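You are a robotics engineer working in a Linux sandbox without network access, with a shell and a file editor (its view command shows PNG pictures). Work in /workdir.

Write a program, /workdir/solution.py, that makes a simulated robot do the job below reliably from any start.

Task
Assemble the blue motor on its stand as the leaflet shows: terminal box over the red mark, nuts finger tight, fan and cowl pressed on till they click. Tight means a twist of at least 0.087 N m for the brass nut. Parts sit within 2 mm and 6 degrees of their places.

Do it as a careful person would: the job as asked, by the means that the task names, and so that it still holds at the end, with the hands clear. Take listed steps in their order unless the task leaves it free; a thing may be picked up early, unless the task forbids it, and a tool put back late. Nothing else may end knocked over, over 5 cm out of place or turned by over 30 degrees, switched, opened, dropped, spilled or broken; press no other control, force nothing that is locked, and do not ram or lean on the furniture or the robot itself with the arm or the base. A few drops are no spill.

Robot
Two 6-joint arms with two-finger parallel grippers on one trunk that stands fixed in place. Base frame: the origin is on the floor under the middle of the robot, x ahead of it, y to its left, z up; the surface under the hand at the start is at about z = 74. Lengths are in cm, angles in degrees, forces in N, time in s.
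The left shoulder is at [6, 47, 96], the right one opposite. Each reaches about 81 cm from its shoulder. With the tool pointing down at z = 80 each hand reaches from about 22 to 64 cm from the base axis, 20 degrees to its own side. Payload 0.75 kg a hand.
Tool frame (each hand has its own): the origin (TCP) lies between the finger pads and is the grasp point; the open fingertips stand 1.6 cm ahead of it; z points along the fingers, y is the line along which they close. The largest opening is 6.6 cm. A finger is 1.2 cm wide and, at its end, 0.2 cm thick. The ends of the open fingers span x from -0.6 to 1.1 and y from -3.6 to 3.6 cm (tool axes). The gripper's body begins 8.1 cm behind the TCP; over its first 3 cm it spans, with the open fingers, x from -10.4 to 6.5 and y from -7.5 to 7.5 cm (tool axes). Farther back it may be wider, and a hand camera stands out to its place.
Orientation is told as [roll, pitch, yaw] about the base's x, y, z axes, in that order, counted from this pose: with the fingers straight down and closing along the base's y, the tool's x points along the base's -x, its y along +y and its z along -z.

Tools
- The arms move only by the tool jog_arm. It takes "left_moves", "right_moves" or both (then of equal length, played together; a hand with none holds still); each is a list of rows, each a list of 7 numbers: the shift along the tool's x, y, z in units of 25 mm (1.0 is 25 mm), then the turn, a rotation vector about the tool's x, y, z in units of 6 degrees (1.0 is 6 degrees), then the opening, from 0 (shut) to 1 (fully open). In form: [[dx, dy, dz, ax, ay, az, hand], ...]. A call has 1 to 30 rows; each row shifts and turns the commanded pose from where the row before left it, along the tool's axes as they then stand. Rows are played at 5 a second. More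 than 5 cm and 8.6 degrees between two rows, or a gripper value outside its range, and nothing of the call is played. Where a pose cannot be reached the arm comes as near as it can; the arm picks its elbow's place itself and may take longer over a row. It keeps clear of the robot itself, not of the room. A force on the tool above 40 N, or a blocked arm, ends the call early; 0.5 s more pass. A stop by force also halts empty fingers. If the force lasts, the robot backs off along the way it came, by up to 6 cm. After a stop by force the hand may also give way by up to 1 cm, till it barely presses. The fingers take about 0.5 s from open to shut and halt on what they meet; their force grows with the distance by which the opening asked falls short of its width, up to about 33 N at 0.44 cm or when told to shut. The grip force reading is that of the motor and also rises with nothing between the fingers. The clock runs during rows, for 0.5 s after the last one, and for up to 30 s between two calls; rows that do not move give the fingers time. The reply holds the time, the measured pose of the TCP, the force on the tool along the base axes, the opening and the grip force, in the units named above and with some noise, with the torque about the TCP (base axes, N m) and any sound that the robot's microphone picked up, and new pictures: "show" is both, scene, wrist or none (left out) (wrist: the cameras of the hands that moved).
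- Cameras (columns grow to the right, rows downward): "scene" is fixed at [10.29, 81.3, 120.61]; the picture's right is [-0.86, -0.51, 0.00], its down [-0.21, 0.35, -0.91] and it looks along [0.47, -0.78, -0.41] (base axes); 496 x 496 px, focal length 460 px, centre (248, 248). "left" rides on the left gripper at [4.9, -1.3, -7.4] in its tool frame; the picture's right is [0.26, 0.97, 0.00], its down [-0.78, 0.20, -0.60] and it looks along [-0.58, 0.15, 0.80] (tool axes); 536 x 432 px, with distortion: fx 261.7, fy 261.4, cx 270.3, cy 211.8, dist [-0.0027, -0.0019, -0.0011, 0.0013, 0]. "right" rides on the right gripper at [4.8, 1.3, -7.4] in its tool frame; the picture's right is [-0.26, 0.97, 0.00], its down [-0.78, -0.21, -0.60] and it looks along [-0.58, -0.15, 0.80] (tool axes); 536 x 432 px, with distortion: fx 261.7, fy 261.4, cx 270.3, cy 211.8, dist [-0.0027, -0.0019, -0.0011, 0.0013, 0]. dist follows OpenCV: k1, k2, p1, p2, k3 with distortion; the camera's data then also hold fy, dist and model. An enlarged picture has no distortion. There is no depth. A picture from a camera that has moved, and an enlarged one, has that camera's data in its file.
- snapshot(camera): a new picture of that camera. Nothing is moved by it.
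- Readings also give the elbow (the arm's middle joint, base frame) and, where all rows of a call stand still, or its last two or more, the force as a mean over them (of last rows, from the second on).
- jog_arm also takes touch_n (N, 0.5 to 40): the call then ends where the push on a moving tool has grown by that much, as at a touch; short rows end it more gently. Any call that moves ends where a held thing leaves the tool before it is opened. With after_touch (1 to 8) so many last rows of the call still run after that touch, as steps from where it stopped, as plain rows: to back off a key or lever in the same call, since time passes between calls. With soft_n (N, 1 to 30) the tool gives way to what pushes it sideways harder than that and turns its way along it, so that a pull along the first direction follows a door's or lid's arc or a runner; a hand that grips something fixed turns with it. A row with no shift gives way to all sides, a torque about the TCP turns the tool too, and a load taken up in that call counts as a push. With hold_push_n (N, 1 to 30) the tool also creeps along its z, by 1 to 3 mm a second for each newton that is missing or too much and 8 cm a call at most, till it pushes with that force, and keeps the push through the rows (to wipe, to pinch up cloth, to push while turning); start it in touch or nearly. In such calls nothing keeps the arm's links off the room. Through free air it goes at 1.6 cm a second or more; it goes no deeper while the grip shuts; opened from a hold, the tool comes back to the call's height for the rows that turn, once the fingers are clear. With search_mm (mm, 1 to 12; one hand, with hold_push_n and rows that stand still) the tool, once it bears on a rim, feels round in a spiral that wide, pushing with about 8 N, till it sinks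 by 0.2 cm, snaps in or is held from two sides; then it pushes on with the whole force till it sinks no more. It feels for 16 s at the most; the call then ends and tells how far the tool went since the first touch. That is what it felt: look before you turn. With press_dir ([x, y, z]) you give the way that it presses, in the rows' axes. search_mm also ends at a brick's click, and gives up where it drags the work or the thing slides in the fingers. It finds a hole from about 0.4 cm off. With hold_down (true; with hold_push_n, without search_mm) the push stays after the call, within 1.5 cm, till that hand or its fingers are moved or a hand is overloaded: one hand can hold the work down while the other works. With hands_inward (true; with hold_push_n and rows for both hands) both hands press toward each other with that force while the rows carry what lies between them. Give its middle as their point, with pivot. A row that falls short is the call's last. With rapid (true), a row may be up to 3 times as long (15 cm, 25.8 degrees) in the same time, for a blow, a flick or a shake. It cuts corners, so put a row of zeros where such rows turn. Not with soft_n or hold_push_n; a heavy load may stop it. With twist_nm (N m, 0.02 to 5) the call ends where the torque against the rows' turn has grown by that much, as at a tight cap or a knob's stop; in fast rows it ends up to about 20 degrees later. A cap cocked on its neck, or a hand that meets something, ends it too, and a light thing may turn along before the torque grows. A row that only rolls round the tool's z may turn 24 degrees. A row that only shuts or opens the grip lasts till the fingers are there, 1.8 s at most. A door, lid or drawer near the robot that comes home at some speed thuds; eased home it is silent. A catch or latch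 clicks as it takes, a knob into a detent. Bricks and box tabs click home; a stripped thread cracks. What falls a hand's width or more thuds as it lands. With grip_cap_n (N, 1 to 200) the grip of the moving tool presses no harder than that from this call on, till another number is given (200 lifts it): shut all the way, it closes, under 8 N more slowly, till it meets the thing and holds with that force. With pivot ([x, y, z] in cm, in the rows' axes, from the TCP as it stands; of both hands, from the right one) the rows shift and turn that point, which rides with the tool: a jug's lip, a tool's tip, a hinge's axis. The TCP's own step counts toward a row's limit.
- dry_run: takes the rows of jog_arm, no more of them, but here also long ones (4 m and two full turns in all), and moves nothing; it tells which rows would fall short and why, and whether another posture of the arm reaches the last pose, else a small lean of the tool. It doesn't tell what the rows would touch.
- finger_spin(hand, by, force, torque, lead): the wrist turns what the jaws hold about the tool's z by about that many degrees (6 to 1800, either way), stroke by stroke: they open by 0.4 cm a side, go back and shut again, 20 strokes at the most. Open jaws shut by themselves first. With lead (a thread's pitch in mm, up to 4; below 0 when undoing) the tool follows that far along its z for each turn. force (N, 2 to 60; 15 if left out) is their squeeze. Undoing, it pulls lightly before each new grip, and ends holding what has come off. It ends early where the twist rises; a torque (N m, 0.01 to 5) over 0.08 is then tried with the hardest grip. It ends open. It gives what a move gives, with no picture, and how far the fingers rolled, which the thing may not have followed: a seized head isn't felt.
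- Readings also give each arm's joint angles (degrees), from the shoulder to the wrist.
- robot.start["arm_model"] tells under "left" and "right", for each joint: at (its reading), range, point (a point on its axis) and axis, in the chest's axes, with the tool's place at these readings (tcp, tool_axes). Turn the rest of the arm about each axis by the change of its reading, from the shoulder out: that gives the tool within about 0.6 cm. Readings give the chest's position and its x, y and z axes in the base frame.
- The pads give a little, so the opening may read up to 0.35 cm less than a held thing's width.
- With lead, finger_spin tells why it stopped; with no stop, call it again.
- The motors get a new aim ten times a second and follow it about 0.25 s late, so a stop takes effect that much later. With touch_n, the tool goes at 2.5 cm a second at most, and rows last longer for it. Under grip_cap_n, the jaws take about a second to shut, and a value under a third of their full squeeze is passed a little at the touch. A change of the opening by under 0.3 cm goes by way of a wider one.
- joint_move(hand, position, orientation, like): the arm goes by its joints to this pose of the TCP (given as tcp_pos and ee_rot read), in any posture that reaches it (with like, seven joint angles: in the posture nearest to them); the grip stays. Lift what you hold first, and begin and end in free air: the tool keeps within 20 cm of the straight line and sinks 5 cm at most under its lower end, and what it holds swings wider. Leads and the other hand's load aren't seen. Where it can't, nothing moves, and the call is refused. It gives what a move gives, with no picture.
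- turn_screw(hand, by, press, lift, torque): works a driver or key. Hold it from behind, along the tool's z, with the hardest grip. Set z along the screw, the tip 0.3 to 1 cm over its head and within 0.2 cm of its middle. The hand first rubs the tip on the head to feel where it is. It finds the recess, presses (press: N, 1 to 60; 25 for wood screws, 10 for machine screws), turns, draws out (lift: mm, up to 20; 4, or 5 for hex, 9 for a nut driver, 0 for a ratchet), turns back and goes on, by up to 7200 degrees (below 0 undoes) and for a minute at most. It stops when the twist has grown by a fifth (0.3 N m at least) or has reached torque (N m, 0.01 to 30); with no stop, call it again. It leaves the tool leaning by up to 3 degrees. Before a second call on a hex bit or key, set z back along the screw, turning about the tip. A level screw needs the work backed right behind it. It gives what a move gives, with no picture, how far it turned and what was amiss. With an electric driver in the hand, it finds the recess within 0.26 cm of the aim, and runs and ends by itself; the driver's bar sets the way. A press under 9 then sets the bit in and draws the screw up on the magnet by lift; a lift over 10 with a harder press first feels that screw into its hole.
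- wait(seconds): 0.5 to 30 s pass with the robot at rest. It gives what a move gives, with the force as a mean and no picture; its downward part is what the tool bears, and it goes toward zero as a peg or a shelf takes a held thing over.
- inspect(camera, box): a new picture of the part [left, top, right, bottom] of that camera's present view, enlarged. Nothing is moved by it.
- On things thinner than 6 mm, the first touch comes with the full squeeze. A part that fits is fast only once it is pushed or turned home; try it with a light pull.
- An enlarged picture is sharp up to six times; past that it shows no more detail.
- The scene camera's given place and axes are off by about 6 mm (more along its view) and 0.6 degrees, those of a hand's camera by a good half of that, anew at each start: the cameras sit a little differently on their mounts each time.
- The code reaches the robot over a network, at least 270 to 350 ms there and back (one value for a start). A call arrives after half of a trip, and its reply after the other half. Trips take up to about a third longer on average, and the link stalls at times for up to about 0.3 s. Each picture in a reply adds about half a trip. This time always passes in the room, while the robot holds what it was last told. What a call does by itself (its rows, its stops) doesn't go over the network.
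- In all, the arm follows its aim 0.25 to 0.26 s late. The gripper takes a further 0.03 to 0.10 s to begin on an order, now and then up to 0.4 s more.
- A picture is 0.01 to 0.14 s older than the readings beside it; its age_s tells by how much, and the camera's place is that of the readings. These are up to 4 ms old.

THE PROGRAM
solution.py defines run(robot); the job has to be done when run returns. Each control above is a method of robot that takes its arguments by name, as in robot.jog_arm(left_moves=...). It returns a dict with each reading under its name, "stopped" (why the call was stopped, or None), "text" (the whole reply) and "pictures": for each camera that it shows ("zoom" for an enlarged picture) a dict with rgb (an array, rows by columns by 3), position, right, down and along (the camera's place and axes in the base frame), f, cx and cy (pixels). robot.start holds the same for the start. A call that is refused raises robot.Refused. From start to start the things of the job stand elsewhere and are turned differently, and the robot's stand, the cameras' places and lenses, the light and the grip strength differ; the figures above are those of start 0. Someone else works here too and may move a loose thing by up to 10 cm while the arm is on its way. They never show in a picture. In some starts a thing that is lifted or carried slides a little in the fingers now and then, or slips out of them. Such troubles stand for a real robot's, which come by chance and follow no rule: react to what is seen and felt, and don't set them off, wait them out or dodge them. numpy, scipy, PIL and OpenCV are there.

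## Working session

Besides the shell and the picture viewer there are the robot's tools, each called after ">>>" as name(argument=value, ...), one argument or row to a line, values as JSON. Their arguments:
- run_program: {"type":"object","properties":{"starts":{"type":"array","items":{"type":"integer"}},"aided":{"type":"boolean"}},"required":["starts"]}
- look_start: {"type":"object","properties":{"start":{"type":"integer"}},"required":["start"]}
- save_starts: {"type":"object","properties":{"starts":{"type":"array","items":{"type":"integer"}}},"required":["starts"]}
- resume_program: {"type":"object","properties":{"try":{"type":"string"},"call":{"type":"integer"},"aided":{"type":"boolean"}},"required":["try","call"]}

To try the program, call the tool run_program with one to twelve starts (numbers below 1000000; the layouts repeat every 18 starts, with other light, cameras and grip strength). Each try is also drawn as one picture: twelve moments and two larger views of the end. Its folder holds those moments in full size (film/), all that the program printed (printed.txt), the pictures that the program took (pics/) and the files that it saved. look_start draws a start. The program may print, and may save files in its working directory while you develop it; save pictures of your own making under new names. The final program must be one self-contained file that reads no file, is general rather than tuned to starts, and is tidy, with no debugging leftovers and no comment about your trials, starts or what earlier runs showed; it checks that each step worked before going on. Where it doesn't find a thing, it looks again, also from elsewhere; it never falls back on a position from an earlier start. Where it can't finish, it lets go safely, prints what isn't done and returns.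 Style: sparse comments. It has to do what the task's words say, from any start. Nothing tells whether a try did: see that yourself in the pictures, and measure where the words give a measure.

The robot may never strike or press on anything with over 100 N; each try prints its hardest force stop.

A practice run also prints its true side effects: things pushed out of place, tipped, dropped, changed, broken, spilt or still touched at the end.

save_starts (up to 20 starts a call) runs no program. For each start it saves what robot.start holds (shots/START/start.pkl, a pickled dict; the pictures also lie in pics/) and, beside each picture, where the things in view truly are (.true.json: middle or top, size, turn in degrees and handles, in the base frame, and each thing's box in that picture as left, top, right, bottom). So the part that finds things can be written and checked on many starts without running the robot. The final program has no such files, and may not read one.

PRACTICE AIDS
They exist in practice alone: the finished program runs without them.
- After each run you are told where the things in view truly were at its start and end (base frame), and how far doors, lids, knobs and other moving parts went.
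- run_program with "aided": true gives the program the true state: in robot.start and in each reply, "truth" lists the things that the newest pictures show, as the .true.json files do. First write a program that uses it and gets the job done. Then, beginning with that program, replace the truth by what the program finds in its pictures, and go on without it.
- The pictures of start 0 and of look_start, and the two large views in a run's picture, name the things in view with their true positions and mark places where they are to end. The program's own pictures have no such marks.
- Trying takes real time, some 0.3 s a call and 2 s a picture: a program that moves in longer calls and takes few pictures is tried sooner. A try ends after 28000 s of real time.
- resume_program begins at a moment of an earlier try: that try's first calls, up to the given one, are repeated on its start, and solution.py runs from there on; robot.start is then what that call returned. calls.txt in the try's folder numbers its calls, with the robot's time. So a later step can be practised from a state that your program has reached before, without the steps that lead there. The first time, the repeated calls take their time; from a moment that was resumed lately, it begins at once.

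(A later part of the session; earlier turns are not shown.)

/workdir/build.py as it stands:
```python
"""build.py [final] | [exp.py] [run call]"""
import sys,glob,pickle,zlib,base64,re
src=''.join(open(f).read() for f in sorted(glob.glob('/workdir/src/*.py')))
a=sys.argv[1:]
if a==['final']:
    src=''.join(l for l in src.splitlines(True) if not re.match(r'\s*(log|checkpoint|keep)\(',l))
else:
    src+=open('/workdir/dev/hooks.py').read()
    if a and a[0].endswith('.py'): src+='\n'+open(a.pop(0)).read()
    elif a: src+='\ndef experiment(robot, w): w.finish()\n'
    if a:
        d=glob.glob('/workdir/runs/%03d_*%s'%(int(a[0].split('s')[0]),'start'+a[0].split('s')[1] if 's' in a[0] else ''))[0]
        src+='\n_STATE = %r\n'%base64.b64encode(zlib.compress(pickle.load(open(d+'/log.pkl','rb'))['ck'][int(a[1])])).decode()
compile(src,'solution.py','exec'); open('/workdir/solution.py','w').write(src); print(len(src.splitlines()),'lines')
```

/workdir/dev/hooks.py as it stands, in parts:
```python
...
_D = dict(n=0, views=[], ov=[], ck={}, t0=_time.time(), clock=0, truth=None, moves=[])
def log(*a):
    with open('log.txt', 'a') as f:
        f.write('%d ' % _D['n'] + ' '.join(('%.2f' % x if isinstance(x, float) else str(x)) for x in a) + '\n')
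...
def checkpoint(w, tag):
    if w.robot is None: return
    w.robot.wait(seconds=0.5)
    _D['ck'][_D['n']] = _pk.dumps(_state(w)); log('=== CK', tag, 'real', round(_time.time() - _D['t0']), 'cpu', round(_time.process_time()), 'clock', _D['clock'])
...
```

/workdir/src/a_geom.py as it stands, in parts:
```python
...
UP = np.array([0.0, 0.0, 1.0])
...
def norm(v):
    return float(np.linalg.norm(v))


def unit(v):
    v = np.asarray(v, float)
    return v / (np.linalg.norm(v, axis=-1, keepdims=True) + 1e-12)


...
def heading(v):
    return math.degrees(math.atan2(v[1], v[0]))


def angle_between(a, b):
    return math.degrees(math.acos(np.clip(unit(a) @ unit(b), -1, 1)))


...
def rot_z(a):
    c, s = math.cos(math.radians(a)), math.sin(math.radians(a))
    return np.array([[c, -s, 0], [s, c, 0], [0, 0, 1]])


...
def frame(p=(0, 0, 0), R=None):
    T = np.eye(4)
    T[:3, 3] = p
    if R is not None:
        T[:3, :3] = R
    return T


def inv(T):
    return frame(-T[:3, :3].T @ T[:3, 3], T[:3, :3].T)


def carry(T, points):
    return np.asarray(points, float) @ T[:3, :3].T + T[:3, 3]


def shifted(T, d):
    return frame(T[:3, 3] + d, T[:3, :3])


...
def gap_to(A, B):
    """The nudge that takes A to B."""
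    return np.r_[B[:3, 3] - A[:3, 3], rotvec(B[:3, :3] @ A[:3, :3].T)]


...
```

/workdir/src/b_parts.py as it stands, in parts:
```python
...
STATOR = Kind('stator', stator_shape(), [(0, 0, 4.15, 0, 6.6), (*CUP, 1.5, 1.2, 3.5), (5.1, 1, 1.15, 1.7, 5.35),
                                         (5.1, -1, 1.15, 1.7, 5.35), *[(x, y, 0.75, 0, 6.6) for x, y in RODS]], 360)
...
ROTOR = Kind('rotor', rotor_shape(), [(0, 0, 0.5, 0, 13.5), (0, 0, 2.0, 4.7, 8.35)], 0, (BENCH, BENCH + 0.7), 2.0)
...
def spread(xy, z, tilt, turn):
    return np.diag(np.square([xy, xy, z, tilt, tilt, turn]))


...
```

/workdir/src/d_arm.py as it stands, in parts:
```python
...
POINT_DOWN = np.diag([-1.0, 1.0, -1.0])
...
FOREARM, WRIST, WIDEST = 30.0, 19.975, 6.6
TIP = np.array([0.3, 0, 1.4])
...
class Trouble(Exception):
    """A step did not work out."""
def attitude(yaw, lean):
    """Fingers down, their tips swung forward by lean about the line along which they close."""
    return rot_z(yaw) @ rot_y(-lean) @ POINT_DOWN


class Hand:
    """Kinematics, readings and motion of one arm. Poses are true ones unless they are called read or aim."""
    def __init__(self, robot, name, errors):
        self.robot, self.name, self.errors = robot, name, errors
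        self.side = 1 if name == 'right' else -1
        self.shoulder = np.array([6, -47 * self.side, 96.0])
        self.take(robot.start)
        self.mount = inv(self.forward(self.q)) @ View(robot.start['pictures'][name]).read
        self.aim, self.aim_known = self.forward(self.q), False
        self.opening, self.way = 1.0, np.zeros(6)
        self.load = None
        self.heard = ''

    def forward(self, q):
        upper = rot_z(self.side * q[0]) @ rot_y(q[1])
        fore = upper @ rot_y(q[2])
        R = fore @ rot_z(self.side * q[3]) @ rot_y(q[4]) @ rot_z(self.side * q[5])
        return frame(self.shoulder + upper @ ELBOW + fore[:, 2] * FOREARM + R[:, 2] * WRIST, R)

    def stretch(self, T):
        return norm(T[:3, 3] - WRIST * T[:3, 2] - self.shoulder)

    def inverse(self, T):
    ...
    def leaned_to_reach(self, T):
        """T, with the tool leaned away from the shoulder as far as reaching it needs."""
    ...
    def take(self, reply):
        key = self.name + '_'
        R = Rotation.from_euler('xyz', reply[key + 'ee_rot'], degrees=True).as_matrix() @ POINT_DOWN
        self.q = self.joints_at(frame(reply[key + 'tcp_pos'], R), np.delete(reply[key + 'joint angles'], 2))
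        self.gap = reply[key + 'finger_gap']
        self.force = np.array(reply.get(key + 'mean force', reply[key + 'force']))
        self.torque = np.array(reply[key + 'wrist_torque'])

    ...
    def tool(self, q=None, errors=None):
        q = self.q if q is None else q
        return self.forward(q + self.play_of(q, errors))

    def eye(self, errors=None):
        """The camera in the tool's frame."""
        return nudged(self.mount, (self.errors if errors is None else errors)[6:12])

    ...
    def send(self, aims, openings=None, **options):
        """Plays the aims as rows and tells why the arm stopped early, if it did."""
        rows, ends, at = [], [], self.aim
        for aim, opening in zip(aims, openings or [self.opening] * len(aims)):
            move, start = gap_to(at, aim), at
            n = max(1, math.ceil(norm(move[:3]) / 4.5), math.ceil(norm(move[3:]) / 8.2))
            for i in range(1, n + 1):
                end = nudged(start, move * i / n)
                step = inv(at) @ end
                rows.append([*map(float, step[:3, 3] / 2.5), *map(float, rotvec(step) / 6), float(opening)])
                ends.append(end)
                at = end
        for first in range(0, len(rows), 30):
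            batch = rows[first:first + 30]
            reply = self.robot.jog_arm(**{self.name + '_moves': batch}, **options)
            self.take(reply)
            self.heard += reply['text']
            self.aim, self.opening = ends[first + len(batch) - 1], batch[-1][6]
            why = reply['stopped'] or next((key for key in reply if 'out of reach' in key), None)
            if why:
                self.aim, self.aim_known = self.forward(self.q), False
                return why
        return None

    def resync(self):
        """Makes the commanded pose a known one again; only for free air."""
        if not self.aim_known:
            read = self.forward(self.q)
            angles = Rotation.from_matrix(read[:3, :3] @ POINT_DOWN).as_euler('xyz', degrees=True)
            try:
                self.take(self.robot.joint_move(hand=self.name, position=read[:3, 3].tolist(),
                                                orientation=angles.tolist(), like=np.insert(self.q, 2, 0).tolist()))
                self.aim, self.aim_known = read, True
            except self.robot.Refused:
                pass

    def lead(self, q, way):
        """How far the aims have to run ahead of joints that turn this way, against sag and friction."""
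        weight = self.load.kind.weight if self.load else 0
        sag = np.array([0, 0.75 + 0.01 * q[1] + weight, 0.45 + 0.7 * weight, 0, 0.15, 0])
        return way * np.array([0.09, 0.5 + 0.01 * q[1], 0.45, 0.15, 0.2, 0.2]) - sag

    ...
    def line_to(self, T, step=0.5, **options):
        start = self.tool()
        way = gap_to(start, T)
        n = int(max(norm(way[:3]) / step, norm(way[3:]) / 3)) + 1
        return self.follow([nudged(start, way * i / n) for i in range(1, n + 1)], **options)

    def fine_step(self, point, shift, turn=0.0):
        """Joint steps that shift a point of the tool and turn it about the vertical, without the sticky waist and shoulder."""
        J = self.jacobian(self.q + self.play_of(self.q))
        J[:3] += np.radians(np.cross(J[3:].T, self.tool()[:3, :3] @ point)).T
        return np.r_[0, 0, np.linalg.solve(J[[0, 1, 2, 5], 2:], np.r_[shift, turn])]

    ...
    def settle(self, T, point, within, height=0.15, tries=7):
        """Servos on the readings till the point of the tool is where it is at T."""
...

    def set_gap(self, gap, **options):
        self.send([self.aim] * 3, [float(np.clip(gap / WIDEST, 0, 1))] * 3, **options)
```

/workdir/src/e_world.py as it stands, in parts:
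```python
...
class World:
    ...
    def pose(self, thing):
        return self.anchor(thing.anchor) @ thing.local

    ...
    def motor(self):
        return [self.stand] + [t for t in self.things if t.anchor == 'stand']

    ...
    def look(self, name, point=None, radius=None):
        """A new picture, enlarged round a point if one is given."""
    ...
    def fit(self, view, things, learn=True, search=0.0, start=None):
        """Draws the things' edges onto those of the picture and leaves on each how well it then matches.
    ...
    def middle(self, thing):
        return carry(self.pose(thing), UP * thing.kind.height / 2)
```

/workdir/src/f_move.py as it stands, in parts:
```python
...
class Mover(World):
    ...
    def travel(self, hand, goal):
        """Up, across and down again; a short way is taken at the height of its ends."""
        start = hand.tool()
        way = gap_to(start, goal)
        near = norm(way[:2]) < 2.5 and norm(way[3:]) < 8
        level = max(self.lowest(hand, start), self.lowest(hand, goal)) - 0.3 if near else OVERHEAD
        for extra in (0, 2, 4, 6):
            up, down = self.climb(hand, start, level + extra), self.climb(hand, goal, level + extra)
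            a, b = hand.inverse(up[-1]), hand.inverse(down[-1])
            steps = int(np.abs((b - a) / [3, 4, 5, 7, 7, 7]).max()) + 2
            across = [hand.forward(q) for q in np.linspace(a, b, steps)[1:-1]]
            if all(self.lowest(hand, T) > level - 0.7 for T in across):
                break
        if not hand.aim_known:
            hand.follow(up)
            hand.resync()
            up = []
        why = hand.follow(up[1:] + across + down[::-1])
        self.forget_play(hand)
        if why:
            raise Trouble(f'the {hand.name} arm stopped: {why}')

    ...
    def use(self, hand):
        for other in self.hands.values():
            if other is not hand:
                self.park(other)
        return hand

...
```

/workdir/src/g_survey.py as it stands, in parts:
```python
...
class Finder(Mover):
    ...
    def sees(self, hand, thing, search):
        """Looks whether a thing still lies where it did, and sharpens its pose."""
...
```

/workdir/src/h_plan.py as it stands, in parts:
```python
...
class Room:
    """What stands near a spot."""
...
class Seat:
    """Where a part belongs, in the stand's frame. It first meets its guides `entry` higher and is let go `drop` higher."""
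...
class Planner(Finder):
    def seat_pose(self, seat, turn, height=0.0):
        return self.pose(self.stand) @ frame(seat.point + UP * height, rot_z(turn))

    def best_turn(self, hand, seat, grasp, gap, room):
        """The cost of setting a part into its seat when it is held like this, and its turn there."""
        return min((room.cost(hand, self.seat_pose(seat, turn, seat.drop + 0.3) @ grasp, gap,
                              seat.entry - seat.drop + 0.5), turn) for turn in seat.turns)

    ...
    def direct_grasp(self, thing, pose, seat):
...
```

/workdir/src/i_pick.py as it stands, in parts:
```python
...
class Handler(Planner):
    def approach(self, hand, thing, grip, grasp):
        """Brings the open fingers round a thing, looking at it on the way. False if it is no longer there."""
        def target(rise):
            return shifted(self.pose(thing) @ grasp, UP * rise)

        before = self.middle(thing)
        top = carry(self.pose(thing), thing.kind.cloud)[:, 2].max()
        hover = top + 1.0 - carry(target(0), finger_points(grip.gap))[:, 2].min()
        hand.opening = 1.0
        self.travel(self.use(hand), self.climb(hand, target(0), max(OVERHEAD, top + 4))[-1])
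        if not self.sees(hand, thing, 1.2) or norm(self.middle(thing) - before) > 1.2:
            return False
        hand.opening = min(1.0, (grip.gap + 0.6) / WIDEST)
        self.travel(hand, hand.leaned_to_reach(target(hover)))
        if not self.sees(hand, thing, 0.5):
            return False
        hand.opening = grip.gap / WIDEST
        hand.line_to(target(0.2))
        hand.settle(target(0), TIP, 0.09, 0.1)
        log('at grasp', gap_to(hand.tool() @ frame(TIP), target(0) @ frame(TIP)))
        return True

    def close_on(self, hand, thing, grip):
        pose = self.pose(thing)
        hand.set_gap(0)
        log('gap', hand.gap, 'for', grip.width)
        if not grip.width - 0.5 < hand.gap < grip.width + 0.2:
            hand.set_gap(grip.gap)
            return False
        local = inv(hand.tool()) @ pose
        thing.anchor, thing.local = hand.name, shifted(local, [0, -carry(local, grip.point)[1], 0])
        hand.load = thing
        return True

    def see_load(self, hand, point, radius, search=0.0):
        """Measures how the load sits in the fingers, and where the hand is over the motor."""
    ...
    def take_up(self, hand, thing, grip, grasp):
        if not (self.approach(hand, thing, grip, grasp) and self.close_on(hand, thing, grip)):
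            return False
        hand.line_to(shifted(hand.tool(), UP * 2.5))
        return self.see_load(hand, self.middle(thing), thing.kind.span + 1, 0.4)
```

>>> resume_program(
  try="008_start4",
  call=61,
)

```text
start 4: the program ran to its end; ended at 132 s after 3 calls; force stops 0; side effects: none; picture: runs/019_start4/film.png
truly, at the start (base frame, cm): rotor middle [45.7, 30.3, 80.7], turned -137.0 degrees; spacer ring middle [32.2, 43.7, 75.9], turned -78.0 degrees; ball bearing middle [33.0, 37.7, 75.4], turned -78.0 degrees; ball bearing middle [34.2, 31.8, 75.4], turned -78.0 degrees; stator middle [45.7, -6.6, 77.3], turned 56.0 degrees; end shield middle [28.5, 10.2, 75.1], turned -34.0 degrees; run capacitor middle [28.4, -4.9, 76.6], turned 180.0 degrees; tie rod washer middle [35.7, 45.6, 76.0], turned -78.0 degrees; tie rod washer middle [36.7, 40.9, 76.0], turned -78.0 degrees; tie rod washer middle [37.6, 36.2, 76.0], turned -78.0 degrees; tie rod washer middle [38.6, 31.5, 76.0], turned -78.0 degrees; cooling fan middle [51.1, 41.8, 75.0], turned -102.0 degrees; fan cowl middle [54.4, -25.3, 76.1], turned -66.0 degrees; brass nut middle [27.9, 44.0, 75.5], turned -78.0 degrees; brass nut middle [28.8, 39.3, 75.5], turned -61.0 degrees; brass nut middle [29.8, 34.6, 75.5], turned -44.0 degrees
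truly, at the end (base frame, cm): rotor middle [45.7, 30.3, 80.7], turned -137.0 degrees; spacer ring middle [32.2, 43.7, 75.9], turned -78.0 degrees; ball bearing middle [33.0, 37.7, 75.4], turned -78.0 degrees; ball bearing middle [34.2, 31.8, 75.4], turned -78.0 degrees; stator middle [45.7, -6.6, 77.3], turned 56.0 degrees; end shield middle [28.5, 10.2, 75.1], turned -34.0 degrees; run capacitor middle [28.4, -4.9, 76.6], turned 180.0 degrees; tie rod washer middle [35.7, 45.6, 76.0], turned -78.0 degrees; tie rod washer middle [36.7, 40.9, 76.0], turned -78.0 degrees; tie rod washer middle [37.6, 36.2, 76.0], turned -78.0 degrees; tie rod washer middle [38.6, 31.5, 76.0], turned -78.0 degrees; cooling fan middle [51.1, 41.8, 75.0], turned -102.0 degrees; fan cowl middle [54.4, -25.3, 76.1], turned -66.0 degrees; brass nut middle [27.9, 44.0, 75.5], turned -78.0 degrees; brass nut middle [28.8, 39.3, 75.5], turned -61.0 degrees; brass nut middle [29.8, 34.6, 75.5], turned -44.0 degrees
```

```bash
cd /workdir && cut -c1-600 runs/019_start4/log.txt
```

```text
2 left hand would fall short: row 8, 9, 10, 11, 12, 13, 14, 15, 16, 17, 18, 19, 20, 21 (row 8: the arm is stretched; short by 0.3 cm and 0.0 degrees; no clear posture reaches the last pose from here; it does with the tool turned by [1.0, -30.0, 1.0] degrees about the base axes)
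2 ['stopped', 'text', 'left hand would fall short', 'pictures']
3 clock: 131.7
left_tcp_pos: [44.25, 13.51, 94.16]
left_ee_rot: [-1.9, -1.0, -43.0]
left_force: [3.9, -3.4, 2.4]
left_wrist_torque: [0.05, 0.13, -0.04]
left_finger_gap: 6.6
left_finger_force: 0.0
left_joint angles: [40.4, 31.6, 0.0, 66.6, 2.0, 80.8, -3.0]
left_elbow: [21.8, 33.49, 118.41]
right_tcp_pos: [32.63, -40.58, 100.87]
right_ee_rot: [3.2, 0.2, 14.3]
right_force: [0.9, 0.7, -0.1]
right_wrist_torque: [0.02, -0.03, -0.01]
right_finger_gap: 6.6
right_finger_force: 0.1
right_joint angles: [11.2, -14.9, 0.0, 115.9, 3.2, 79.4, -3.7]
right_elbow: [4.11, -47.41, 126.5]
left joints allow a turn about the tool's z of: [170.0, -170.0]
chest position: [-0.01, -0.01, 96.02]
chest axes: [[1.0, 0.0, 0.0], [0.0, 1.0, 0.0], [0.0, 0.0, 1.0]]
3 ['stopped', 'text', 'clock', 'left_tcp_pos', 'left_ee_rot', 'left_force', 'left_wrist_torque', 'left_finger_gap', 'left_finger_force', 'left_joint angles', 'left_elbow', 'right_tcp_pos', 'right_ee_rot', 'right_force', 'right_wrist_torque', 'right_finger_gap', 'right_finger_force', 'right_joint angles', 'right_elbow', "left joints allow a turn about the tool's z of", 'chest position', 'chest axes', 'pictures']
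3 END real 4 cpu 0 clock 131.70
```

```bash
cd /workdir && cat > dev/x5.py <<'E'
def experiment(robot, w):
    import re
    for h in w.hands.values(): h.way = np.zeros(6)
    h = w.use(w.hands['left']); Z = rot_z(41); rng = np.random.default_rng(1)
    T = frame([44, 14, 92], attitude(-41, 0)); w.travel(h, T); A = h.aim.copy()
    def ruler():
        u = h.aim[:3, :3].T @ unit(h.aim[:3, 3] - WRIST * h.aim[:3, 2] - h.shoulder)
        rows = [[*(u * (60.55 - h.stretch(h.aim)) / 2.5), 0, 0, 0, 1]] + [[*(u * 0.025 / 2.5), 0, 0, 0, 1]] * 29
        m = re.search(r'row (\d+)', robot.dry_run(left_moves=rows)['text']); return int(m.group(1)) if m else 99
    log('start', ruler(), ruler())
    for name in ('hop', 'spiral', 'roll', 'still'):
        es = []; rs = []
        for k in range(8):
            d = np.zeros(3) if k < 4 else rng.uniform(-.15, .15, 3) * [1, 1, 0]; B = shifted(A, d)
            if name == 'hop': aims = [shifted(B, UP * z) for z in (1.5, 3, 3, 2.4, 1.8, 1.2, 0.8, 0.4, 0, 0)]
            if name == 'spiral': aims = [shifted(B, rot_z(90 * i)[:, 0] * r) for i, r in enumerate(np.linspace(0.6, 0, 13))]
            if name == 'roll': aims = [B @ frame(R=rot_z(a)) for a in (4, -4, 4, -4, 4, 0)]
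            if name == 'still': aims = [B] * 10
            h.send(aims); es.append((Z @ (carry(h.tool(), TIP) - carry(T, TIP) - d))[0]); rs.append(ruler())
        log(name, rs, np.array(es))
E
python build.py dev/x5.py 8 61
```

```text
1420 lines
```

>>> resume_program(
  try="008_start4",
  call=61,
)

```text
start 4: the program ran to its end; ended at 235 s after 67 calls; force stops 0; side effects: none; picture: runs/020_start4/film.png
truly, at the start (base frame, cm): rotor middle [45.7, 30.3, 80.7], turned -137.0 degrees; spacer ring middle [32.2, 43.7, 75.9], turned -78.0 degrees; ball bearing middle [33.0, 37.7, 75.4], turned -78.0 degrees; ball bearing middle [34.2, 31.8, 75.4], turned -78.0 degrees; stator middle [45.7, -6.6, 77.3], turned 56.0 degrees; end shield middle [28.5, 10.2, 75.1], turned -34.0 degrees; run capacitor middle [28.4, -4.9, 76.6], turned 180.0 degrees; tie rod washer middle [35.7, 45.6, 76.0], turned -78.0 degrees; tie rod washer middle [36.7, 40.9, 76.0], turned -78.0 degrees; tie rod washer middle [37.6, 36.2, 76.0], turned -78.0 degrees; tie rod washer middle [38.6, 31.5, 76.0], turned -78.0 degrees; cooling fan middle [51.1, 41.8, 75.0], turned -102.0 degrees; fan cowl middle [54.4, -25.3, 76.1], turned -66.0 degrees; brass nut middle [27.9, 44.0, 75.5], turned -78.0 degrees; brass nut middle [28.8, 39.3, 75.5], turned -61.0 degrees; brass nut middle [29.8, 34.6, 75.5], turned -44.0 degrees
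truly, at the end (base frame, cm): rotor middle [45.7, 30.3, 80.7], turned -137.0 degrees; spacer ring middle [32.2, 43.7, 75.9], turned -78.0 degrees; ball bearing middle [33.0, 37.7, 75.4], turned -78.0 degrees; ball bearing middle [34.2, 31.8, 75.4], turned -78.0 degrees; stator middle [45.7, -6.6, 77.3], turned 56.0 degrees; end shield middle [28.5, 10.2, 75.1], turned -34.0 degrees; run capacitor middle [28.4, -4.9, 76.6], turned 180.0 degrees; tie rod washer middle [35.7, 45.6, 76.0], turned -78.0 degrees; tie rod washer middle [36.7, 40.9, 76.0], turned -78.0 degrees; tie rod washer middle [37.6, 36.2, 76.0], turned -78.0 degrees; tie rod washer middle [38.6, 31.5, 76.0], turned -78.0 degrees; cooling fan middle [51.1, 41.8, 75.0], turned -102.0 degrees; fan cowl middle [54.4, -25.3, 76.1], turned -66.0 degrees; brass nut middle [27.9, 44.0, 75.5], turned -78.0 degrees; brass nut middle [28.8, 39.3, 75.5], turned -61.0 degrees; brass nut middle [29.8, 34.6, 75.5], turned -44.0 degrees
```

```bash
cd /workdir && cut -c1-600 runs/020_start4/log.txt
```

```text
3 start 14 14
19 hop [14, 14, 14, 14, 13, 13, 13, 13] [-0.01 -0.01 -0.01  0.03  0.02  0.03  0.04 -0.03]
35 spiral [12, 11, 11, 8, 7, 7, 6, 6] [ 0.02 -0.12 -0.02 -0.07 -0.04 -0.03  0.04  0.09]
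51 roll [6, 6, 6, 6, 6, 6, 6, 6] [ 0.04  0.05  0.04  0.05 -0.01  0.07 -0.02  0.06]
67 still [6, 6, 6, 6, 6, 2, 6, 6] [ 0.11  0.08  0.08  0.07  0.16  0.15 -0.01  0.08]
67 END real 67 cpu 1 clock 234.90
```

```bash
cd /workdir && cat > dev/x5.py <<'E'
def experiment(robot, w):
    import re
    for h in w.hands.values(): h.way = np.zeros(6)
    h = w.use(w.hands['left']); Z = rot_z(41); rng = np.random.default_rng(1)
    T = frame([44, 14, 94], attitude(-41, 0)); w.travel(h, T); A = h.aim.copy()
    def ruler():
        u = h.aim[:3, :3].T @ unit(h.aim[:3, 3] - WRIST * h.aim[:3, 2] - h.shoulder)
        rows = [[*(u * (60.55 - h.stretch(h.aim)) / 2.5), 0, 0, 0, 1]] + [[*(u * 0.025 / 2.5), 0, 0, 0, 1]] * 29
        m = re.search(r'row (\d+)', robot.dry_run(left_moves=rows)['text']); return int(m.group(1)) if m else 99
    log('start', ruler())
    for j, d in ((4, 0.12), (3, 0.12), (5, 0.12), (1, 0.12)):
        q0 = h.q.copy(); qs = []; rs = []
        for k in range(20):
            h.send([h.forward(h.inverse(h.aim) + np.eye(6)[j] * d)]); qs.append(h.q - q0)
            if j in (1, 4): rs.append(ruler())
        log(j, rs); log('\n', np.array(qs).T)
E
python build.py dev/x5.py 8 61
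```

```text
1416 lines
```

>>> resume_program(
  try="008_start4",
  call=61,
)

```text
start 4: the program ran to its end; ended at 235 s after 122 calls; force stops 0; side effects: none; picture: runs/021_start4/film.png
truly, at the start (base frame, cm): rotor middle [45.7, 30.3, 80.7], turned -137.0 degrees; spacer ring middle [32.2, 43.7, 75.9], turned -78.0 degrees; ball bearing middle [33.0, 37.7, 75.4], turned -78.0 degrees; ball bearing middle [34.2, 31.8, 75.4], turned -78.0 degrees; stator middle [45.7, -6.6, 77.3], turned 56.0 degrees; end shield middle [28.5, 10.2, 75.1], turned -34.0 degrees; run capacitor middle [28.4, -4.9, 76.6], turned 180.0 degrees; tie rod washer middle [35.7, 45.6, 76.0], turned -78.0 degrees; tie rod washer middle [36.7, 40.9, 76.0], turned -78.0 degrees; tie rod washer middle [37.6, 36.2, 76.0], turned -78.0 degrees; tie rod washer middle [38.6, 31.5, 76.0], turned -78.0 degrees; cooling fan middle [51.1, 41.8, 75.0], turned -102.0 degrees; fan cowl middle [54.4, -25.3, 76.1], turned -66.0 degrees; brass nut middle [27.9, 44.0, 75.5], turned -78.0 degrees; brass nut middle [28.8, 39.3, 75.5], turned -61.0 degrees; brass nut middle [29.8, 34.6, 75.5], turned -44.0 degrees
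truly, at the end (base frame, cm): rotor middle [45.7, 30.3, 80.7], turned -137.0 degrees; spacer ring middle [32.2, 43.7, 75.9], turned -78.0 degrees; ball bearing middle [33.0, 37.7, 75.4], turned -78.0 degrees; ball bearing middle [34.2, 31.8, 75.4], turned -78.0 degrees; stator middle [45.7, -6.6, 77.3], turned 56.0 degrees; end shield middle [28.5, 10.2, 75.1], turned -34.0 degrees; run capacitor middle [28.4, -4.9, 76.6], turned 180.0 degrees; tie rod washer middle [35.7, 45.6, 76.0], turned -78.0 degrees; tie rod washer middle [36.7, 40.9, 76.0], turned -78.0 degrees; tie rod washer middle [37.6, 36.2, 76.0], turned -78.0 degrees; tie rod washer middle [38.6, 31.5, 76.0], turned -78.0 degrees; cooling fan middle [51.1, 41.8, 75.0], turned -102.0 degrees; fan cowl middle [54.4, -25.3, 76.1], turned -66.0 degrees; brass nut middle [27.9, 44.0, 75.5], turned -78.0 degrees; brass nut middle [28.8, 39.3, 75.5], turned -61.0 degrees; brass nut middle [29.8, 34.6, 75.5], turned -44.0 degrees
```

```bash
cd /workdir && cut -c1-600 runs/021_start4/log.txt
```

```text
2 start 14
42 4 [14, 14, 14, 14, 13, 14, 13, 13, 13, 13, 13, 12, 13, 13, 13, 13, 13, 14, 13, 13]
42 
 [[-0.01 -0.01 -0.01 -0.01 -0.03 -0.04 -0.04 -0.04 -0.03 -0.03 -0.04 -0.07 -0.09 -0.04 -0.05 -0.05 -0.11 -0.12 -0.12 -0.12]
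 [ 0.04  0.05  0.09  0.11  0.08  0.11  0.07  0.1   0.11  0.11  0.17  0.16  0.21  0.17  0.19  0.23  0.23  0.24  0.25  0.29]
 [-0.08 -0.09 -0.15 -0.14 -0.03 -0.07 -0.04 -0.08 -0.11 -0.09 -0.19 -0.1  -0.18 -0.14 -0.18 -0.22 -0.17 -0.18 -0.19 -0.24]
 [-0.   -0.   -0.01 -0.01 -0.02 -0.03 -0.04 -0.04 -0.05 -0.05 -0.05 -0.08 -0.08 -0.09 -0.08 -0.09 -0.02 -0.02 -0.02 -0.03]
 [ 0.04  0.04  0.13  0.13  0.35  0.46  0.68  0.7   1.    0.99  1.09  1.27  1.36  1.58  1.6   1.7   1.93  1.96  1.97  2.15]
 [-0.   -0.   -0.01 -0.01  0.18  0.09  0.1   0.1   0.12  0.12  0.2   0.09  0.17  0.13  0.13  0.13  0.07  0.07  0.07  0.07]]
62 3 []
62 
 [[ 0.   -0.04 -0.05 -0.04 -0.04 -0.04 -0.02 -0.05 -0.05 -0.04 -0.08 -0.08 -0.06 -0.06 -0.06 -0.06 -0.05 -0.04 -0.05 -0.05]
 [-0.01 -0.01 -0.02 -0.01 -0.01 -0.02 -0.02 -0.03  0.01  0.02  0.03  0.05  0.    0.01  0.02  0.01 -0.    0.03 -0.    0.05]
 [ 0.02  0.02  0.04  0.02  0.02  0.05  0.31  0.34  0.25  0.21  0.18  0.13  0.18  0.16  0.15  0.19  0.21  0.12  0.18  0.11]
 [-0.01  0.09  0.09  0.09  0.09  0.09  0.51  0.59  1.    1.    1.08  1.08  1.5   1.5   1.5   1.51  1.51  2.    2.    2.  ]
 [ 0.19  0.21  0.21  0.21  0.21  0.2  -0.05  0.14  0.2   0.23  0.25  0.27  0.21  0.21  0.23  0.18  0.18  0.23  0.14  0.23]
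 [ 0.01 -0.05 -0.06 -0.05 -0.05 -0.05 -0.1  -0.12 -0.17 -0.16 -0.2  -0.2  -0.25 -0.24 -0.24 -0.24 -0.24 -0.28 -0.29 -0.29]]
82 5 []
82 
 [[ 0.   -0.01 -0.   -0.   -0.01 -0.01 -0.03 -0.04 -0.04 -0.04 -0.04 -0.04 -0.04 -0.04 -0.05 -0.02 -0.02 -0.03 -0.03 -0.03]
 [-0.06 -0.04 -0.03 -0.03 -0.01  0.01 -0.02 -0.01 -0.02  0.    0.    0.    0.03  0.03 -0.02  0.04  0.   -0.01  0.03  0.02]
 [ 0.1   0.06  0.04  0.01 -0.03 -0.08 -0.06 -0.06 -0.03 -0.08 -0.08 -0.08 -0.11 -0.11 -0.01 -0.11 -0.05 -0.01 -0.05 -0.04]
 [ 0.11  0.11  0.12  0.12  0.12  0.12  0.23  0.23  0.33  0.33  0.33  0.33  0.35  0.35  0.35  0.26  0.26  0.27  0.26  0.26]
 [-0.03 -0.    0.09  0.12  0.15  0.17  0.05  0.05  0.22  0.24  0.24  0.24  0.19  0.19  0.08  0.16  0.07  0.03  0.09  0.08]
 [ 0.28  0.27  0.28  0.28  0.28  0.28  0.75  0.73  0.93  1.23  1.23  1.23  1.62  1.62  1.6   1.96  1.94  2.14  2.14  2.14]]
122 1 [14, 14, 14, 14, 14, 14, 14, 14, 14, 14, 14, 14, 14, 14, 14, 14, 14, 14, 14, 14]
122 
 [[ 0.    0.    0.   -0.03 -0.04 -0.04 -0.01 -0.02 -0.04 -0.03 -0.03 -0.05 -0.04 -0.04 -0.04 -0.03 -0.05 -0.05 -0.05 -0.05]
 [-0.   -0.    0.02  0.02  0.01  0.07  0.31  0.33  0.38  0.42  0.58  0.99  1.01  1.09  1.11  1.14  1.74  1.76  1.81  1.84]
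 [ 0.04  0.06  0.09  0.08  0.1   0.07  0.08  0.08  0.18  0.2   0.31  0.17  0.17  0.12  0.18  0.29  0.26  0.2   0.15  0.19]
 [ 0.    0.12  0.12  0.12  0.12  0.12  0.12  0.12  0.12  0.12  0.12  0.1   0.1   0.11  0.11  0.11  0.1   0.1   0.1   0.1 ]
 [-0.13 -0.16 -0.22 -0.02 -0.1  -0.06 -0.2  -0.22 -0.24 -0.42 -0.51  0.05 -0.07 -0.33 -0.4  -0.64 -0.2  -0.16 -0.19 -0.36]
 [ 0.09  0.27  0.27  0.25  0.23  0.24  0.25  0.24  0.23  0.22  0.21  0.24  0.24  0.22  0.22  0.21  0.22  0.22  0.22  0.21]]
122 END real 66 cpu 1 clock 234.60
```

```bash
cd /workdir
cat > dev/x5.py <<'E'
def experiment(robot, w):
    for h in w.hands.values(): h.way = np.zeros(6)
    h = w.use(w.hands['left']); rng = np.random.default_rng(1)
    for T0 in (frame([33, 38, 79.5], attitude(-20, 0)), frame([44, 14, 89], attitude(-41, 0)), frame([48, 8, 89], attitude(-10, 5)), frame([45, -5, 84], attitude(-60, 25))):
        Z = rot_z(-heading(T0[:3, 3] - h.shoulder))
        for mode in (0, 0, 0, 1, 1, 1):
            T = shifted(T0, rng.uniform(-.4, .4, 3) * [1, 1, 0]); w.travel(h, h.leaned_to_reach(shifted(T, UP * 6))); h.line_to(shifted(T, UP * 2.4)); es = []
            def err(): return carry(h.tool(), TIP) - carry(T, TIP)
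            z = 2.4; es.append(Z @ err())
            for z1 in (1.5, 0.8, 0.3, 0, -0.3) if mode == 0 else (0.3, 0.3, 0.3, 0, -0.3):
                e = err(); A = h.aim; d = np.r_[-e[:2] * (0.9 if z1 > 0 else 0.7), z1 - z]; z = z1
                if d[2] == 0: aims = [shifted(A, d + UP * u) for u in (1.5, 2.5, 2, 1.5, 1, .6, .3, 0, 0)]
                else: aims = [shifted(A, d * [min(1, 2 * u), min(1, 2 * u), u]) for u in (.25, .5, .75, 1, 1)]
                h.send(aims); es.append(Z @ err())
            es = np.array(es); log(mode, 'r', es[:, 0], 't', es[:, 1], 'z', es[:, 2])
E
python build.py dev/x5.py 8 61
```

```text
1415 lines
```

>>> resume_program(
  try="008_start4",
  call=61,
)

```text
start 4: the program ran to its end; ended at 497 s after 168 calls; force stops 0; side effects: none; picture: runs/022_start4/film.png
truly, at the start (base frame, cm): rotor middle [45.7, 30.3, 80.7], turned -137.0 degrees; spacer ring middle [32.2, 43.7, 75.9], turned -78.0 degrees; ball bearing middle [33.0, 37.7, 75.4], turned -78.0 degrees; ball bearing middle [34.2, 31.8, 75.4], turned -78.0 degrees; stator middle [45.7, -6.6, 77.3], turned 56.0 degrees; end shield middle [28.5, 10.2, 75.1], turned -34.0 degrees; run capacitor middle [28.4, -4.9, 76.6], turned 180.0 degrees; tie rod washer middle [35.7, 45.6, 76.0], turned -78.0 degrees; tie rod washer middle [36.7, 40.9, 76.0], turned -78.0 degrees; tie rod washer middle [37.6, 36.2, 76.0], turned -78.0 degrees; tie rod washer middle [38.6, 31.5, 76.0], turned -78.0 degrees; cooling fan middle [51.1, 41.8, 75.0], turned -102.0 degrees; fan cowl middle [54.4, -25.3, 76.1], turned -66.0 degrees; brass nut middle [27.9, 44.0, 75.5], turned -78.0 degrees; brass nut middle [28.8, 39.3, 75.5], turned -61.0 degrees;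 brass nut middle [29.8, 34.6, 75.5], turned -44.0 degrees
truly, at the end (base frame, cm): rotor middle [45.7, 30.3, 80.7], turned -137.0 degrees; spacer ring middle [32.2, 43.7, 75.9], turned -78.0 degrees; ball bearing middle [33.0, 37.7, 75.4], turned -78.0 degrees; ball bearing middle [34.2, 31.8, 75.4], turned -78.0 degrees; stator middle [45.7, -6.6, 77.3], turned 56.0 degrees; end shield middle [28.5, 10.2, 75.1], turned -34.0 degrees; run capacitor middle [28.4, -4.9, 76.6], turned 180.0 degrees; tie rod washer middle [35.7, 45.6, 76.0], turned -78.0 degrees; tie rod washer middle [36.7, 40.9, 76.0], turned -78.0 degrees; tie rod washer middle [37.6, 36.2, 76.0], turned -78.0 degrees; tie rod washer middle [38.6, 31.5, 76.0], turned -78.0 degrees; cooling fan middle [51.1, 41.8, 75.0], turned -102.0 degrees; fan cowl middle [54.4, -25.3, 76.1], turned -66.0 degrees; brass nut middle [27.9, 44.0, 75.5], turned -78.0 degrees; brass nut middle [28.8, 39.3, 75.5], turned -61.0 degrees; brass nut middle [29.8, 34.6, 75.5], turned -44.0 degrees
```

```bash
cd /workdir && cut -c1-600 runs/022_start4/log.txt
```

```text
7 0 r [ 0.06 -0.01 -0.03  0.02  0.01  0.02] t [-0.03 -0.02 -0.03 -0.07 -0.02 -0.02] z [ 2.42  1.75  1.06  0.48  0.17 -0.  ]
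14 0 r [-0.02  0.07  0.03 -0.04 -0.02 -0.02] t [-0.05 -0.06 -0.1  -0.03 -0.01 -0.03] z [ 2.58  1.71  1.05  0.46  0.24 -0.11]
21 0 r [ 0.07 -0.02  0.07 -0.04 -0.07 -0.02] t [-0.09 -0.09  0.03  0.03  0.01 -0.02] z [ 2.67  1.77  1.12  0.67  0.34 -0.01]
28 1 r [ 0.11 -0.03 -0.08  0.08 -0.09 -0.1 ] t [-0.15 -0.   -0.    0.04  0.04  0.02] z [2.78 0.68 0.63 0.65 0.39 0.05]
35 1 r [ 0.01  0.16 -0.08 -0.03 -0.   -0.01] t [-0.08 -0.05 -0.03  0.01 -0.    0.  ] z [2.66 0.81 0.74 0.7  0.46 0.11]
42 1 r [ 0.06  0.03  0.01 -0.09 -0.08 -0.11] t [-0.18 -0.13  0.12  0.04  0.02  0.01] z [2.84 0.7  0.75 0.78 0.38 0.04]
49 0 r [ 0.02 -0.11  0.03 -0.03 -0.04  0.02] t [-0.1  -0.1   0.    0.02  0.04  0.04] z [ 2.6   1.68  0.94  0.35  0.08 -0.14]
56 0 r [-0.02 -0.04 -0.   -0.    0.   -0.05] t [-0.08 -0.09  0.02  0.02  0.03  0.04] z [ 2.56  1.74  1.04  0.53  0.26 -0.1 ]
63 0 r [-0.11 -0.05  0.04  0.03  0.02 -0.05] t [ 0.09  0.08  0.05  0.04  0.05 -0.01] z [ 2.6   1.63  1.    0.61  0.27 -0.1 ]
70 1 r [-0.01  0.07 -0.09 -0.07  0.01 -0.01] t [ 0.1  -0.02 -0.03 -0.04 -0.04 -0.03] z [ 2.65  0.55  0.37  0.42  0.2  -0.04]
77 1 r [-0.11 -0.   -0.09  0.06  0.05 -0.04] t [-0.05 -0.05  0.07  0.09  0.07  0.07] z [ 2.67  0.53  0.38  0.59  0.26 -0.09]
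84 1 r [-0.07 -0.02 -0.02  0.03  0.05  0.01] t [ 0.04  0.06  0.04 -0.04 -0.04 -0.06] z [2.63 0.6  0.55 0.57 0.24 0.06]
91 0 r [-0.03 -0.05 -0.    0.01 -0.06 -0.01] t [-0.12 -0.13 -0.09 -0.    0.02  0.  ] z [ 2.52  1.49  1.    0.36 -0.11 -0.24]
98 0 r [ 0.03 -0.23  0.07  0.01 -0.04  0.04] t [-0.03 -0.04 -0.07 -0.03 -0.04  0.02] z [2.96 1.7  1.83 1.21 0.95 0.87]
105 0 r [-0.06 -0.11 -0.02  0.01 -0.07  0.02] t [-0.03 -0.05  0.    0.   -0.01 -0.03] z [2.59 1.79 1.38 0.96 0.79 0.66]
112 1 r [-0.2   0.01  0.02 -0.01  0.02 -0.03] t [-0.09 -0.11  0.08  0.09  0.08 -0.01] z [ 2.42  0.51  0.38  0.22  0.07 -0.32]
119 1 r [-0.23  0.07 -0.08  0.01  0.01  0.  ] t [-0.18 -0.2  -0.13  0.03  0.04  0.05] z [ 2.59  0.61  0.23  0.42  0.21 -0.19]
126 1 r [-0.15 -0.05 -0.1   0.14 -0.04 -0.1 ] t [-0.21 -0.24  0.03  0.01  0.01  0.02] z [ 2.58  0.62  0.28  0.48 -0.25 -0.46]
133 0 r [-0.15 -0.08 -0.01 -0.06 -0.07 -0.05] t [-0.51 -0.03 -0.05 -0.03 -0.04 -0.01] z [ 2.39  1.56  0.86  0.34 -0.1  -0.55]
140 0 r [-0.16 -0.06  0.01 -0.02 -0.03  0.03] t [-0.28 -0.03 -0.04 -0.01 -0.04 -0.05] z [ 2.53  1.52  0.97  0.3  -0.05 -0.24]
147 0 r [-0.1  -0.18 -0.22 -0.04  0.03  0.19] t [-0.43 -0.08 -0.05  0.03 -0.    0.01] z [ 2.57  1.47  0.46 -0.09 -0.35 -0.47]
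154 1 r [-0.04 -0.02 -0.16  0.02  0.07 -0.07] t [-0.31 -0.03 -0.01 -0.02 -0.   -0.01] z [ 2.48  0.44 -0.05  0.3   0.03 -0.44]
161 1 r [-0.04 -0.05 -0.06  0.04  0.02 -0.05] t [-0.39 -0.03 -0.05 -0.03 -0.04 -0.03] z [ 2.32  0.36  0.25  0.24 -0.08 -0.38]
168 1 r [-0.03 -0.11  0.04 -0.08 -0.17  0.06] t [-0.47  0.    0.05  0.14  0.04  0.03] z [ 2.38  0.26  0.3   0.02 -0.49 -0.74]
168 END real 196 cpu 1 clock 496.90
```

```bash
cd /workdir
python - <<'E'
p='src/d_arm.py'; s=open(p).read()
a=s.index("    def fine_step"); b=s.index("    def set_gap")
s=s[:a]+'''    def slide(self, shift, step=0.2, **options):
        """Shifts the aim without turning it: small turns are carried out in lumps, small shifts are not."""
        parts = np.linspace(0, 1, max(2, math.ceil(norm(shift) / step)) + 1)[1:]
        return self.send([shifted(self.aim, shift * np.minimum([2 * u, 2 * u, u], 1)) for u in (*parts, 1)], **options)

    def lower(self, point, goal, within):
        """Brings a point of the tool down to the goal in ever shorter legs, steering on the readings."""
        free = self.force[2]
        for _ in range(9):
            off = goal - carry(self.tool(), point)
            log('   off', rot_z(-heading(goal - self.shoulder)) @ off, self.force[2])
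            if self.force[2] > free + 8 or (off[2] > -0.12 and norm(off[:2]) < within):
                break
            if self.slide(np.r_[0.85 * off[:2], min(0, off[2]) * (0.55 if off[2] < -0.45 else 1)]):
                break
        return goal - carry(self.tool(), point)

    def stir(self, radius, sink=0.0):
        """Circles out to the radius and back, so that a part that rests on a rim slips in."""
        turns = np.linspace(0, 1, 25)[1:]
        return self.send([shifted(self.aim, rot_z(1440 * u)[:, 0] * radius * math.sin(math.pi * u) ** 0.5 - UP * sink * u)
                          for u in (*turns, 1)])

'''+s[b:]
s=s.replace("self.aim, self.aim_known = self.forward(self.q), False\n        self.opening","self.aim, self.drift = self.forward(self.q), math.inf\n        self.opening")
s=s.replace("""                self.aim, self.aim_known = self.forward(self.q), False
""","""                self.aim, self.drift = self.forward(self.q), math.inf
""")
s=s.replace("""            self.heard += reply['text']
""","""            self.heard += reply['text']
            self.drift += 1
""")
a=s.index("    def resync"); b=s.index("    def lead")
s=s[:a]+'''    def resync(self):
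        """Makes the commanded pose a known one again; only for free air."""
        angles = Rotation.from_matrix(self.aim[:3, :3] @ POINT_DOWN).as_euler('xyz', degrees=True)
        try:
            self.take(self.robot.joint_move(hand=self.name, position=self.aim[:3, 3].tolist(),
                                            orientation=angles.tolist(), like=np.insert(self.q, 2, 0).tolist()))
            self.drift = 0
        except self.robot.Refused:
            pass

'''+s[b:]
open(p,'w').write(s)
p='src/f_move.py'; s=open(p).read()
s=s.replace("if not hand.aim_known:","if hand.drift > 20 and not near:")
open(p,'w').write(s)
p='src/i_pick.py'; s=open(p).read()
a=s.index("        hand.opening = min(1.0, (grip.gap"); b=s.index("    def close_on")
s=s[:a]+'''        hand.opening = min(1.0, grip.gap / WIDEST)
        self.travel(hand, target(max(hover, 2)))
        if not self.sees(hand, thing, 0.5):
            return False
        return norm(hand.lower(TIP, carry(target(0), TIP), 0.1)) < 0.35

'''+s[b:]
s+='''
    def sink(self, hand, depth, push, steer=None):
        """Lets the load down by depth, or till it presses with that force. Tells how much of the way is left."""
        point = hand.load.local[:3, 3]
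        floor = carry(hand.tool(), point)[2] - depth
        for _ in range(25):
            at = carry(hand.tool(), point)
            left, missing = at[2] - floor, push - (hand.force[2] - hand.free)
            log('   sink', left, hand.force, at[:2] - (steer[:2] if steer is not None else 0))
            if left < 0.08 or missing < 0:
                break
            leg = np.clip(min(left, missing / 14), 0.15, 0.6 if steer is None else 0.3)
            if hand.slide(np.r_[np.zeros(2) if steer is None else 0.6 * (steer - at)[:2], -leg]):
                break
        return carry(hand.tool(), point)[2] - floor

    def bring(self, hand, seat, grip):
        """Holds the load just over the place where it first meets its guides."""
        thing = hand.load
        room = Room(self, self.seat_pose(seat, 0)[:3, 3], thing)
        cost, turn = self.best_turn(hand, seat, inv(thing.local), grip.width + 0.5, room)
        log('bring', cost, turn)
        self.travel(hand, hand.leaned_to_reach(self.seat_pose(seat, turn, seat.entry + 2) @ inv(thing.local)))
        for height, within in ((0.9, 0.3), (0.25, 0.07)):
            if not self.see_load(hand, self.seat_pose(seat, turn, seat.entry + 0.5)[:3, 3], thing.kind.radius + 3):
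                raise Trouble(f'the {thing.kind.name} has left the fingers')
            log('tilt', gap_to(self.seat_pose(seat, turn, seat.entry), self.pose(thing)))
            hand.lower(thing.local[:3, 3], self.seat_pose(seat, turn, seat.entry + height)[:3, 3], within)
        hand.free = hand.force[2]
        return turn

    def height_over(self, seat, thing):
        return (self.pose(thing) - self.seat_pose(seat, 0))[2, 3]

    def thread(self, hand, seat):
        """Gets the load onto its guides and down to where it is let go."""
        thing, axis = hand.load, self.seat_pose(seat, 0)[:3, 3]
        self.sink(hand, self.height_over(seat, thing) - max(seat.entry - 0.3, seat.drop), 6, axis)
        for radius in (0.15, 0.25, 0.35, None):
            self.sink(hand, self.height_over(seat, thing) - (seat.drop or -0.5), 7)
            if self.height_over(seat, thing) < seat.drop + 0.17:
                return True
            if radius:
                hand.stir(radius)
        return False

    def release(self, hand, grip, anchor, local):
        thing, hand.load = hand.load, None
        hand.set_gap(grip.width + 0.6)
        thing.anchor, thing.local, thing.doubt = anchor, local, None
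        hand.slide(UP * 2.5, 0.5)
'''
open(p,'w').write(s)
E
cat > dev/x4.py <<'E'
def tr(name):
    return [(t['centre'], t['tilt'], t['yaw'], t['foot_top_z']) for t in _D['truth'] or [] if name in t['name']]
def step(w, seat, force=False):
    thing = next(t for t in w.things if t.kind is seat.kind and t.anchor == 'bench')
    cost, h, grip, grasp = w.direct_grasp(thing, w.pose(thing), seat); log('plan', cost, h.name, angle_between(grasp[:3, 2], -UP))
    ok = w.take_up(h, thing, grip, grasp); log('take', ok, gap_to(inv(grasp), thing.local), h.force, tr(seat.kind.name)); checkpoint(w, 'taken'); assert ok
    turn = w.bring(h, seat, grip); checkpoint(w, 'hover')
    ok = w.thread(h, seat); w.see_load(h, w.middle(thing), thing.kind.span + 2); log('thread', ok, gap_to(w.seat_pose(seat, turn), w.pose(thing)), tr(seat.kind.name)); checkpoint(w, 'down')
    assert ok or w.height_over(seat, thing) < 1
    w.release(h, grip, 'stand', frame(seat.point, rot_z(turn))); thing.doubt = spread(0.1, 0.3, 2, 1)
    v = w.look(h.name, w.middle(thing), thing.kind.span + 2); w.fit(v, [thing] + [t for t in w.motor() if t is not thing])(); thing.doubt = None
    log('placed', gap_to(frame(seat.point, rot_z(turn)), thing.local), tr(seat.kind.name)); thing.local = frame(seat.point, rot_z(turn))
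    checkpoint(w, 'placed')
def experiment(robot, w):
    for h in w.hands.values(): h.drift = 99
    step(w, Seat(ROTOR, -3.35, 4.6))
    step(w, Seat(STATOR, 0.05, 8.0))
E
python build.py dev/x4.py 15 46
```

```text
1457 lines
```

```bash
cd /workdir && head -3 runs/015_start4/calls.txt; tail -2 runs/015_start4/calls.txt
```

```text
1 0.3 s inspect
2 1.0 s inspect
3 1.7 s inspect
106 202.8 s inspect
107 204.5 s wait
```

```bash
cd /workdir && python - <<'E'
p='build.py'; s=open(p).read()
s=s.replace("compile(src,","        src+='_D[\"n\"] = %d\\n'%int(a[-1])\ncompile(src,")
open(p,'w').write(s)
E
python build.py dev/x4.py 15 46 107
```

```text
1458 lines
```

>>> resume_program(
  try="015_start4",
  call=107,
  aided=true,
)

```text
start 4: the program ran to its end; ended at 285 s after 49 calls; force stops 0; side effects: none; picture: runs/023_start4/film.png
truly, at the start (base frame, cm): rotor middle [45.7, 30.3, 80.7], turned -137.0 degrees; spacer ring middle [32.2, 43.7, 75.9], turned -78.0 degrees; ball bearing middle [33.0, 37.7, 75.4], turned -78.0 degrees; ball bearing middle [34.2, 31.8, 75.4], turned -78.0 degrees; stator middle [45.7, -6.6, 77.3], turned 56.0 degrees; end shield middle [28.5, 10.2, 75.1], turned -34.0 degrees; run capacitor middle [28.4, -4.9, 76.6], turned 180.0 degrees; tie rod washer middle [35.7, 45.6, 76.0], turned -78.0 degrees; tie rod washer middle [36.7, 40.9, 76.0], turned -78.0 degrees; tie rod washer middle [37.6, 36.2, 76.0], turned -78.0 degrees; tie rod washer middle [38.6, 31.5, 76.0], turned -78.0 degrees; cooling fan middle [51.1, 41.8, 75.0], turned -102.0 degrees; fan cowl middle [54.4, -25.3, 76.1], turned -66.0 degrees; brass nut middle [27.9, 44.0, 75.5], turned -78.0 degrees; brass nut middle [28.8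, 39.3, 75.5], turned -61.0 degrees; brass nut middle [29.8, 34.6, 75.5], turned -44.0 degrees
truly, at the end (base frame, cm): rotor middle [44.6, 12.9, 81.5], turned -152.0 degrees; spacer ring middle [44.6, 12.9, 78.3], turned -123.0 degrees; ball bearing middle [33.0, 37.7, 75.4], turned -78.0 degrees; ball bearing middle [44.6, 13.0, 78.9], turned -93.0 degrees; stator middle [45.7, -6.6, 77.3], turned 56.0 degrees; end shield middle [28.5, 10.2, 75.1], turned -34.0 degrees; run capacitor middle [28.4, -4.9, 76.6], turned 180.0 degrees; tie rod washer middle [35.7, 45.6, 76.0], turned -78.0 degrees; tie rod washer middle [36.7, 40.9, 76.0], turned -78.0 degrees; tie rod washer middle [37.6, 36.2, 76.0], turned -78.0 degrees; tie rod washer middle [38.6, 31.5, 76.0], turned -78.0 degrees; cooling fan middle [51.1, 41.8, 75.0], turned -102.0 degrees; fan cowl middle [54.4, -25.3, 76.1], turned -66.0 degrees; brass nut middle [27.9, 44.0, 75.5], turned -78.0 degrees; brass nut middle [28.8, 39.3, 75.5], turned -61.0 degrees; brass nut middle [29.8, 34.6, 75.5], turned -44.0 degrees
Traceback (most recent call last):
  File "solution.py", line 1430, in run
    experiment(r, w)
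    ~~~~~~~~~~^^^^^^
  File "solution.py", line 1455, in experiment
    step(w, Seat(STATOR, 0.05, 8.0))
    ~~~~^^^^^^^^^^^^^^^^^^^^^^^^^^^^
  File "solution.py", line 1443, in step
    cost, h, grip, grasp = w.direct_grasp(thing, w.pose(thing), seat); log('plan', cost, h.name, angle_between(grasp[:3, 2], -UP))
    ^^^^^^^^^^^^^^^^^^^^
ValueError: not enough values to unpack (expected 4, got 1)
```

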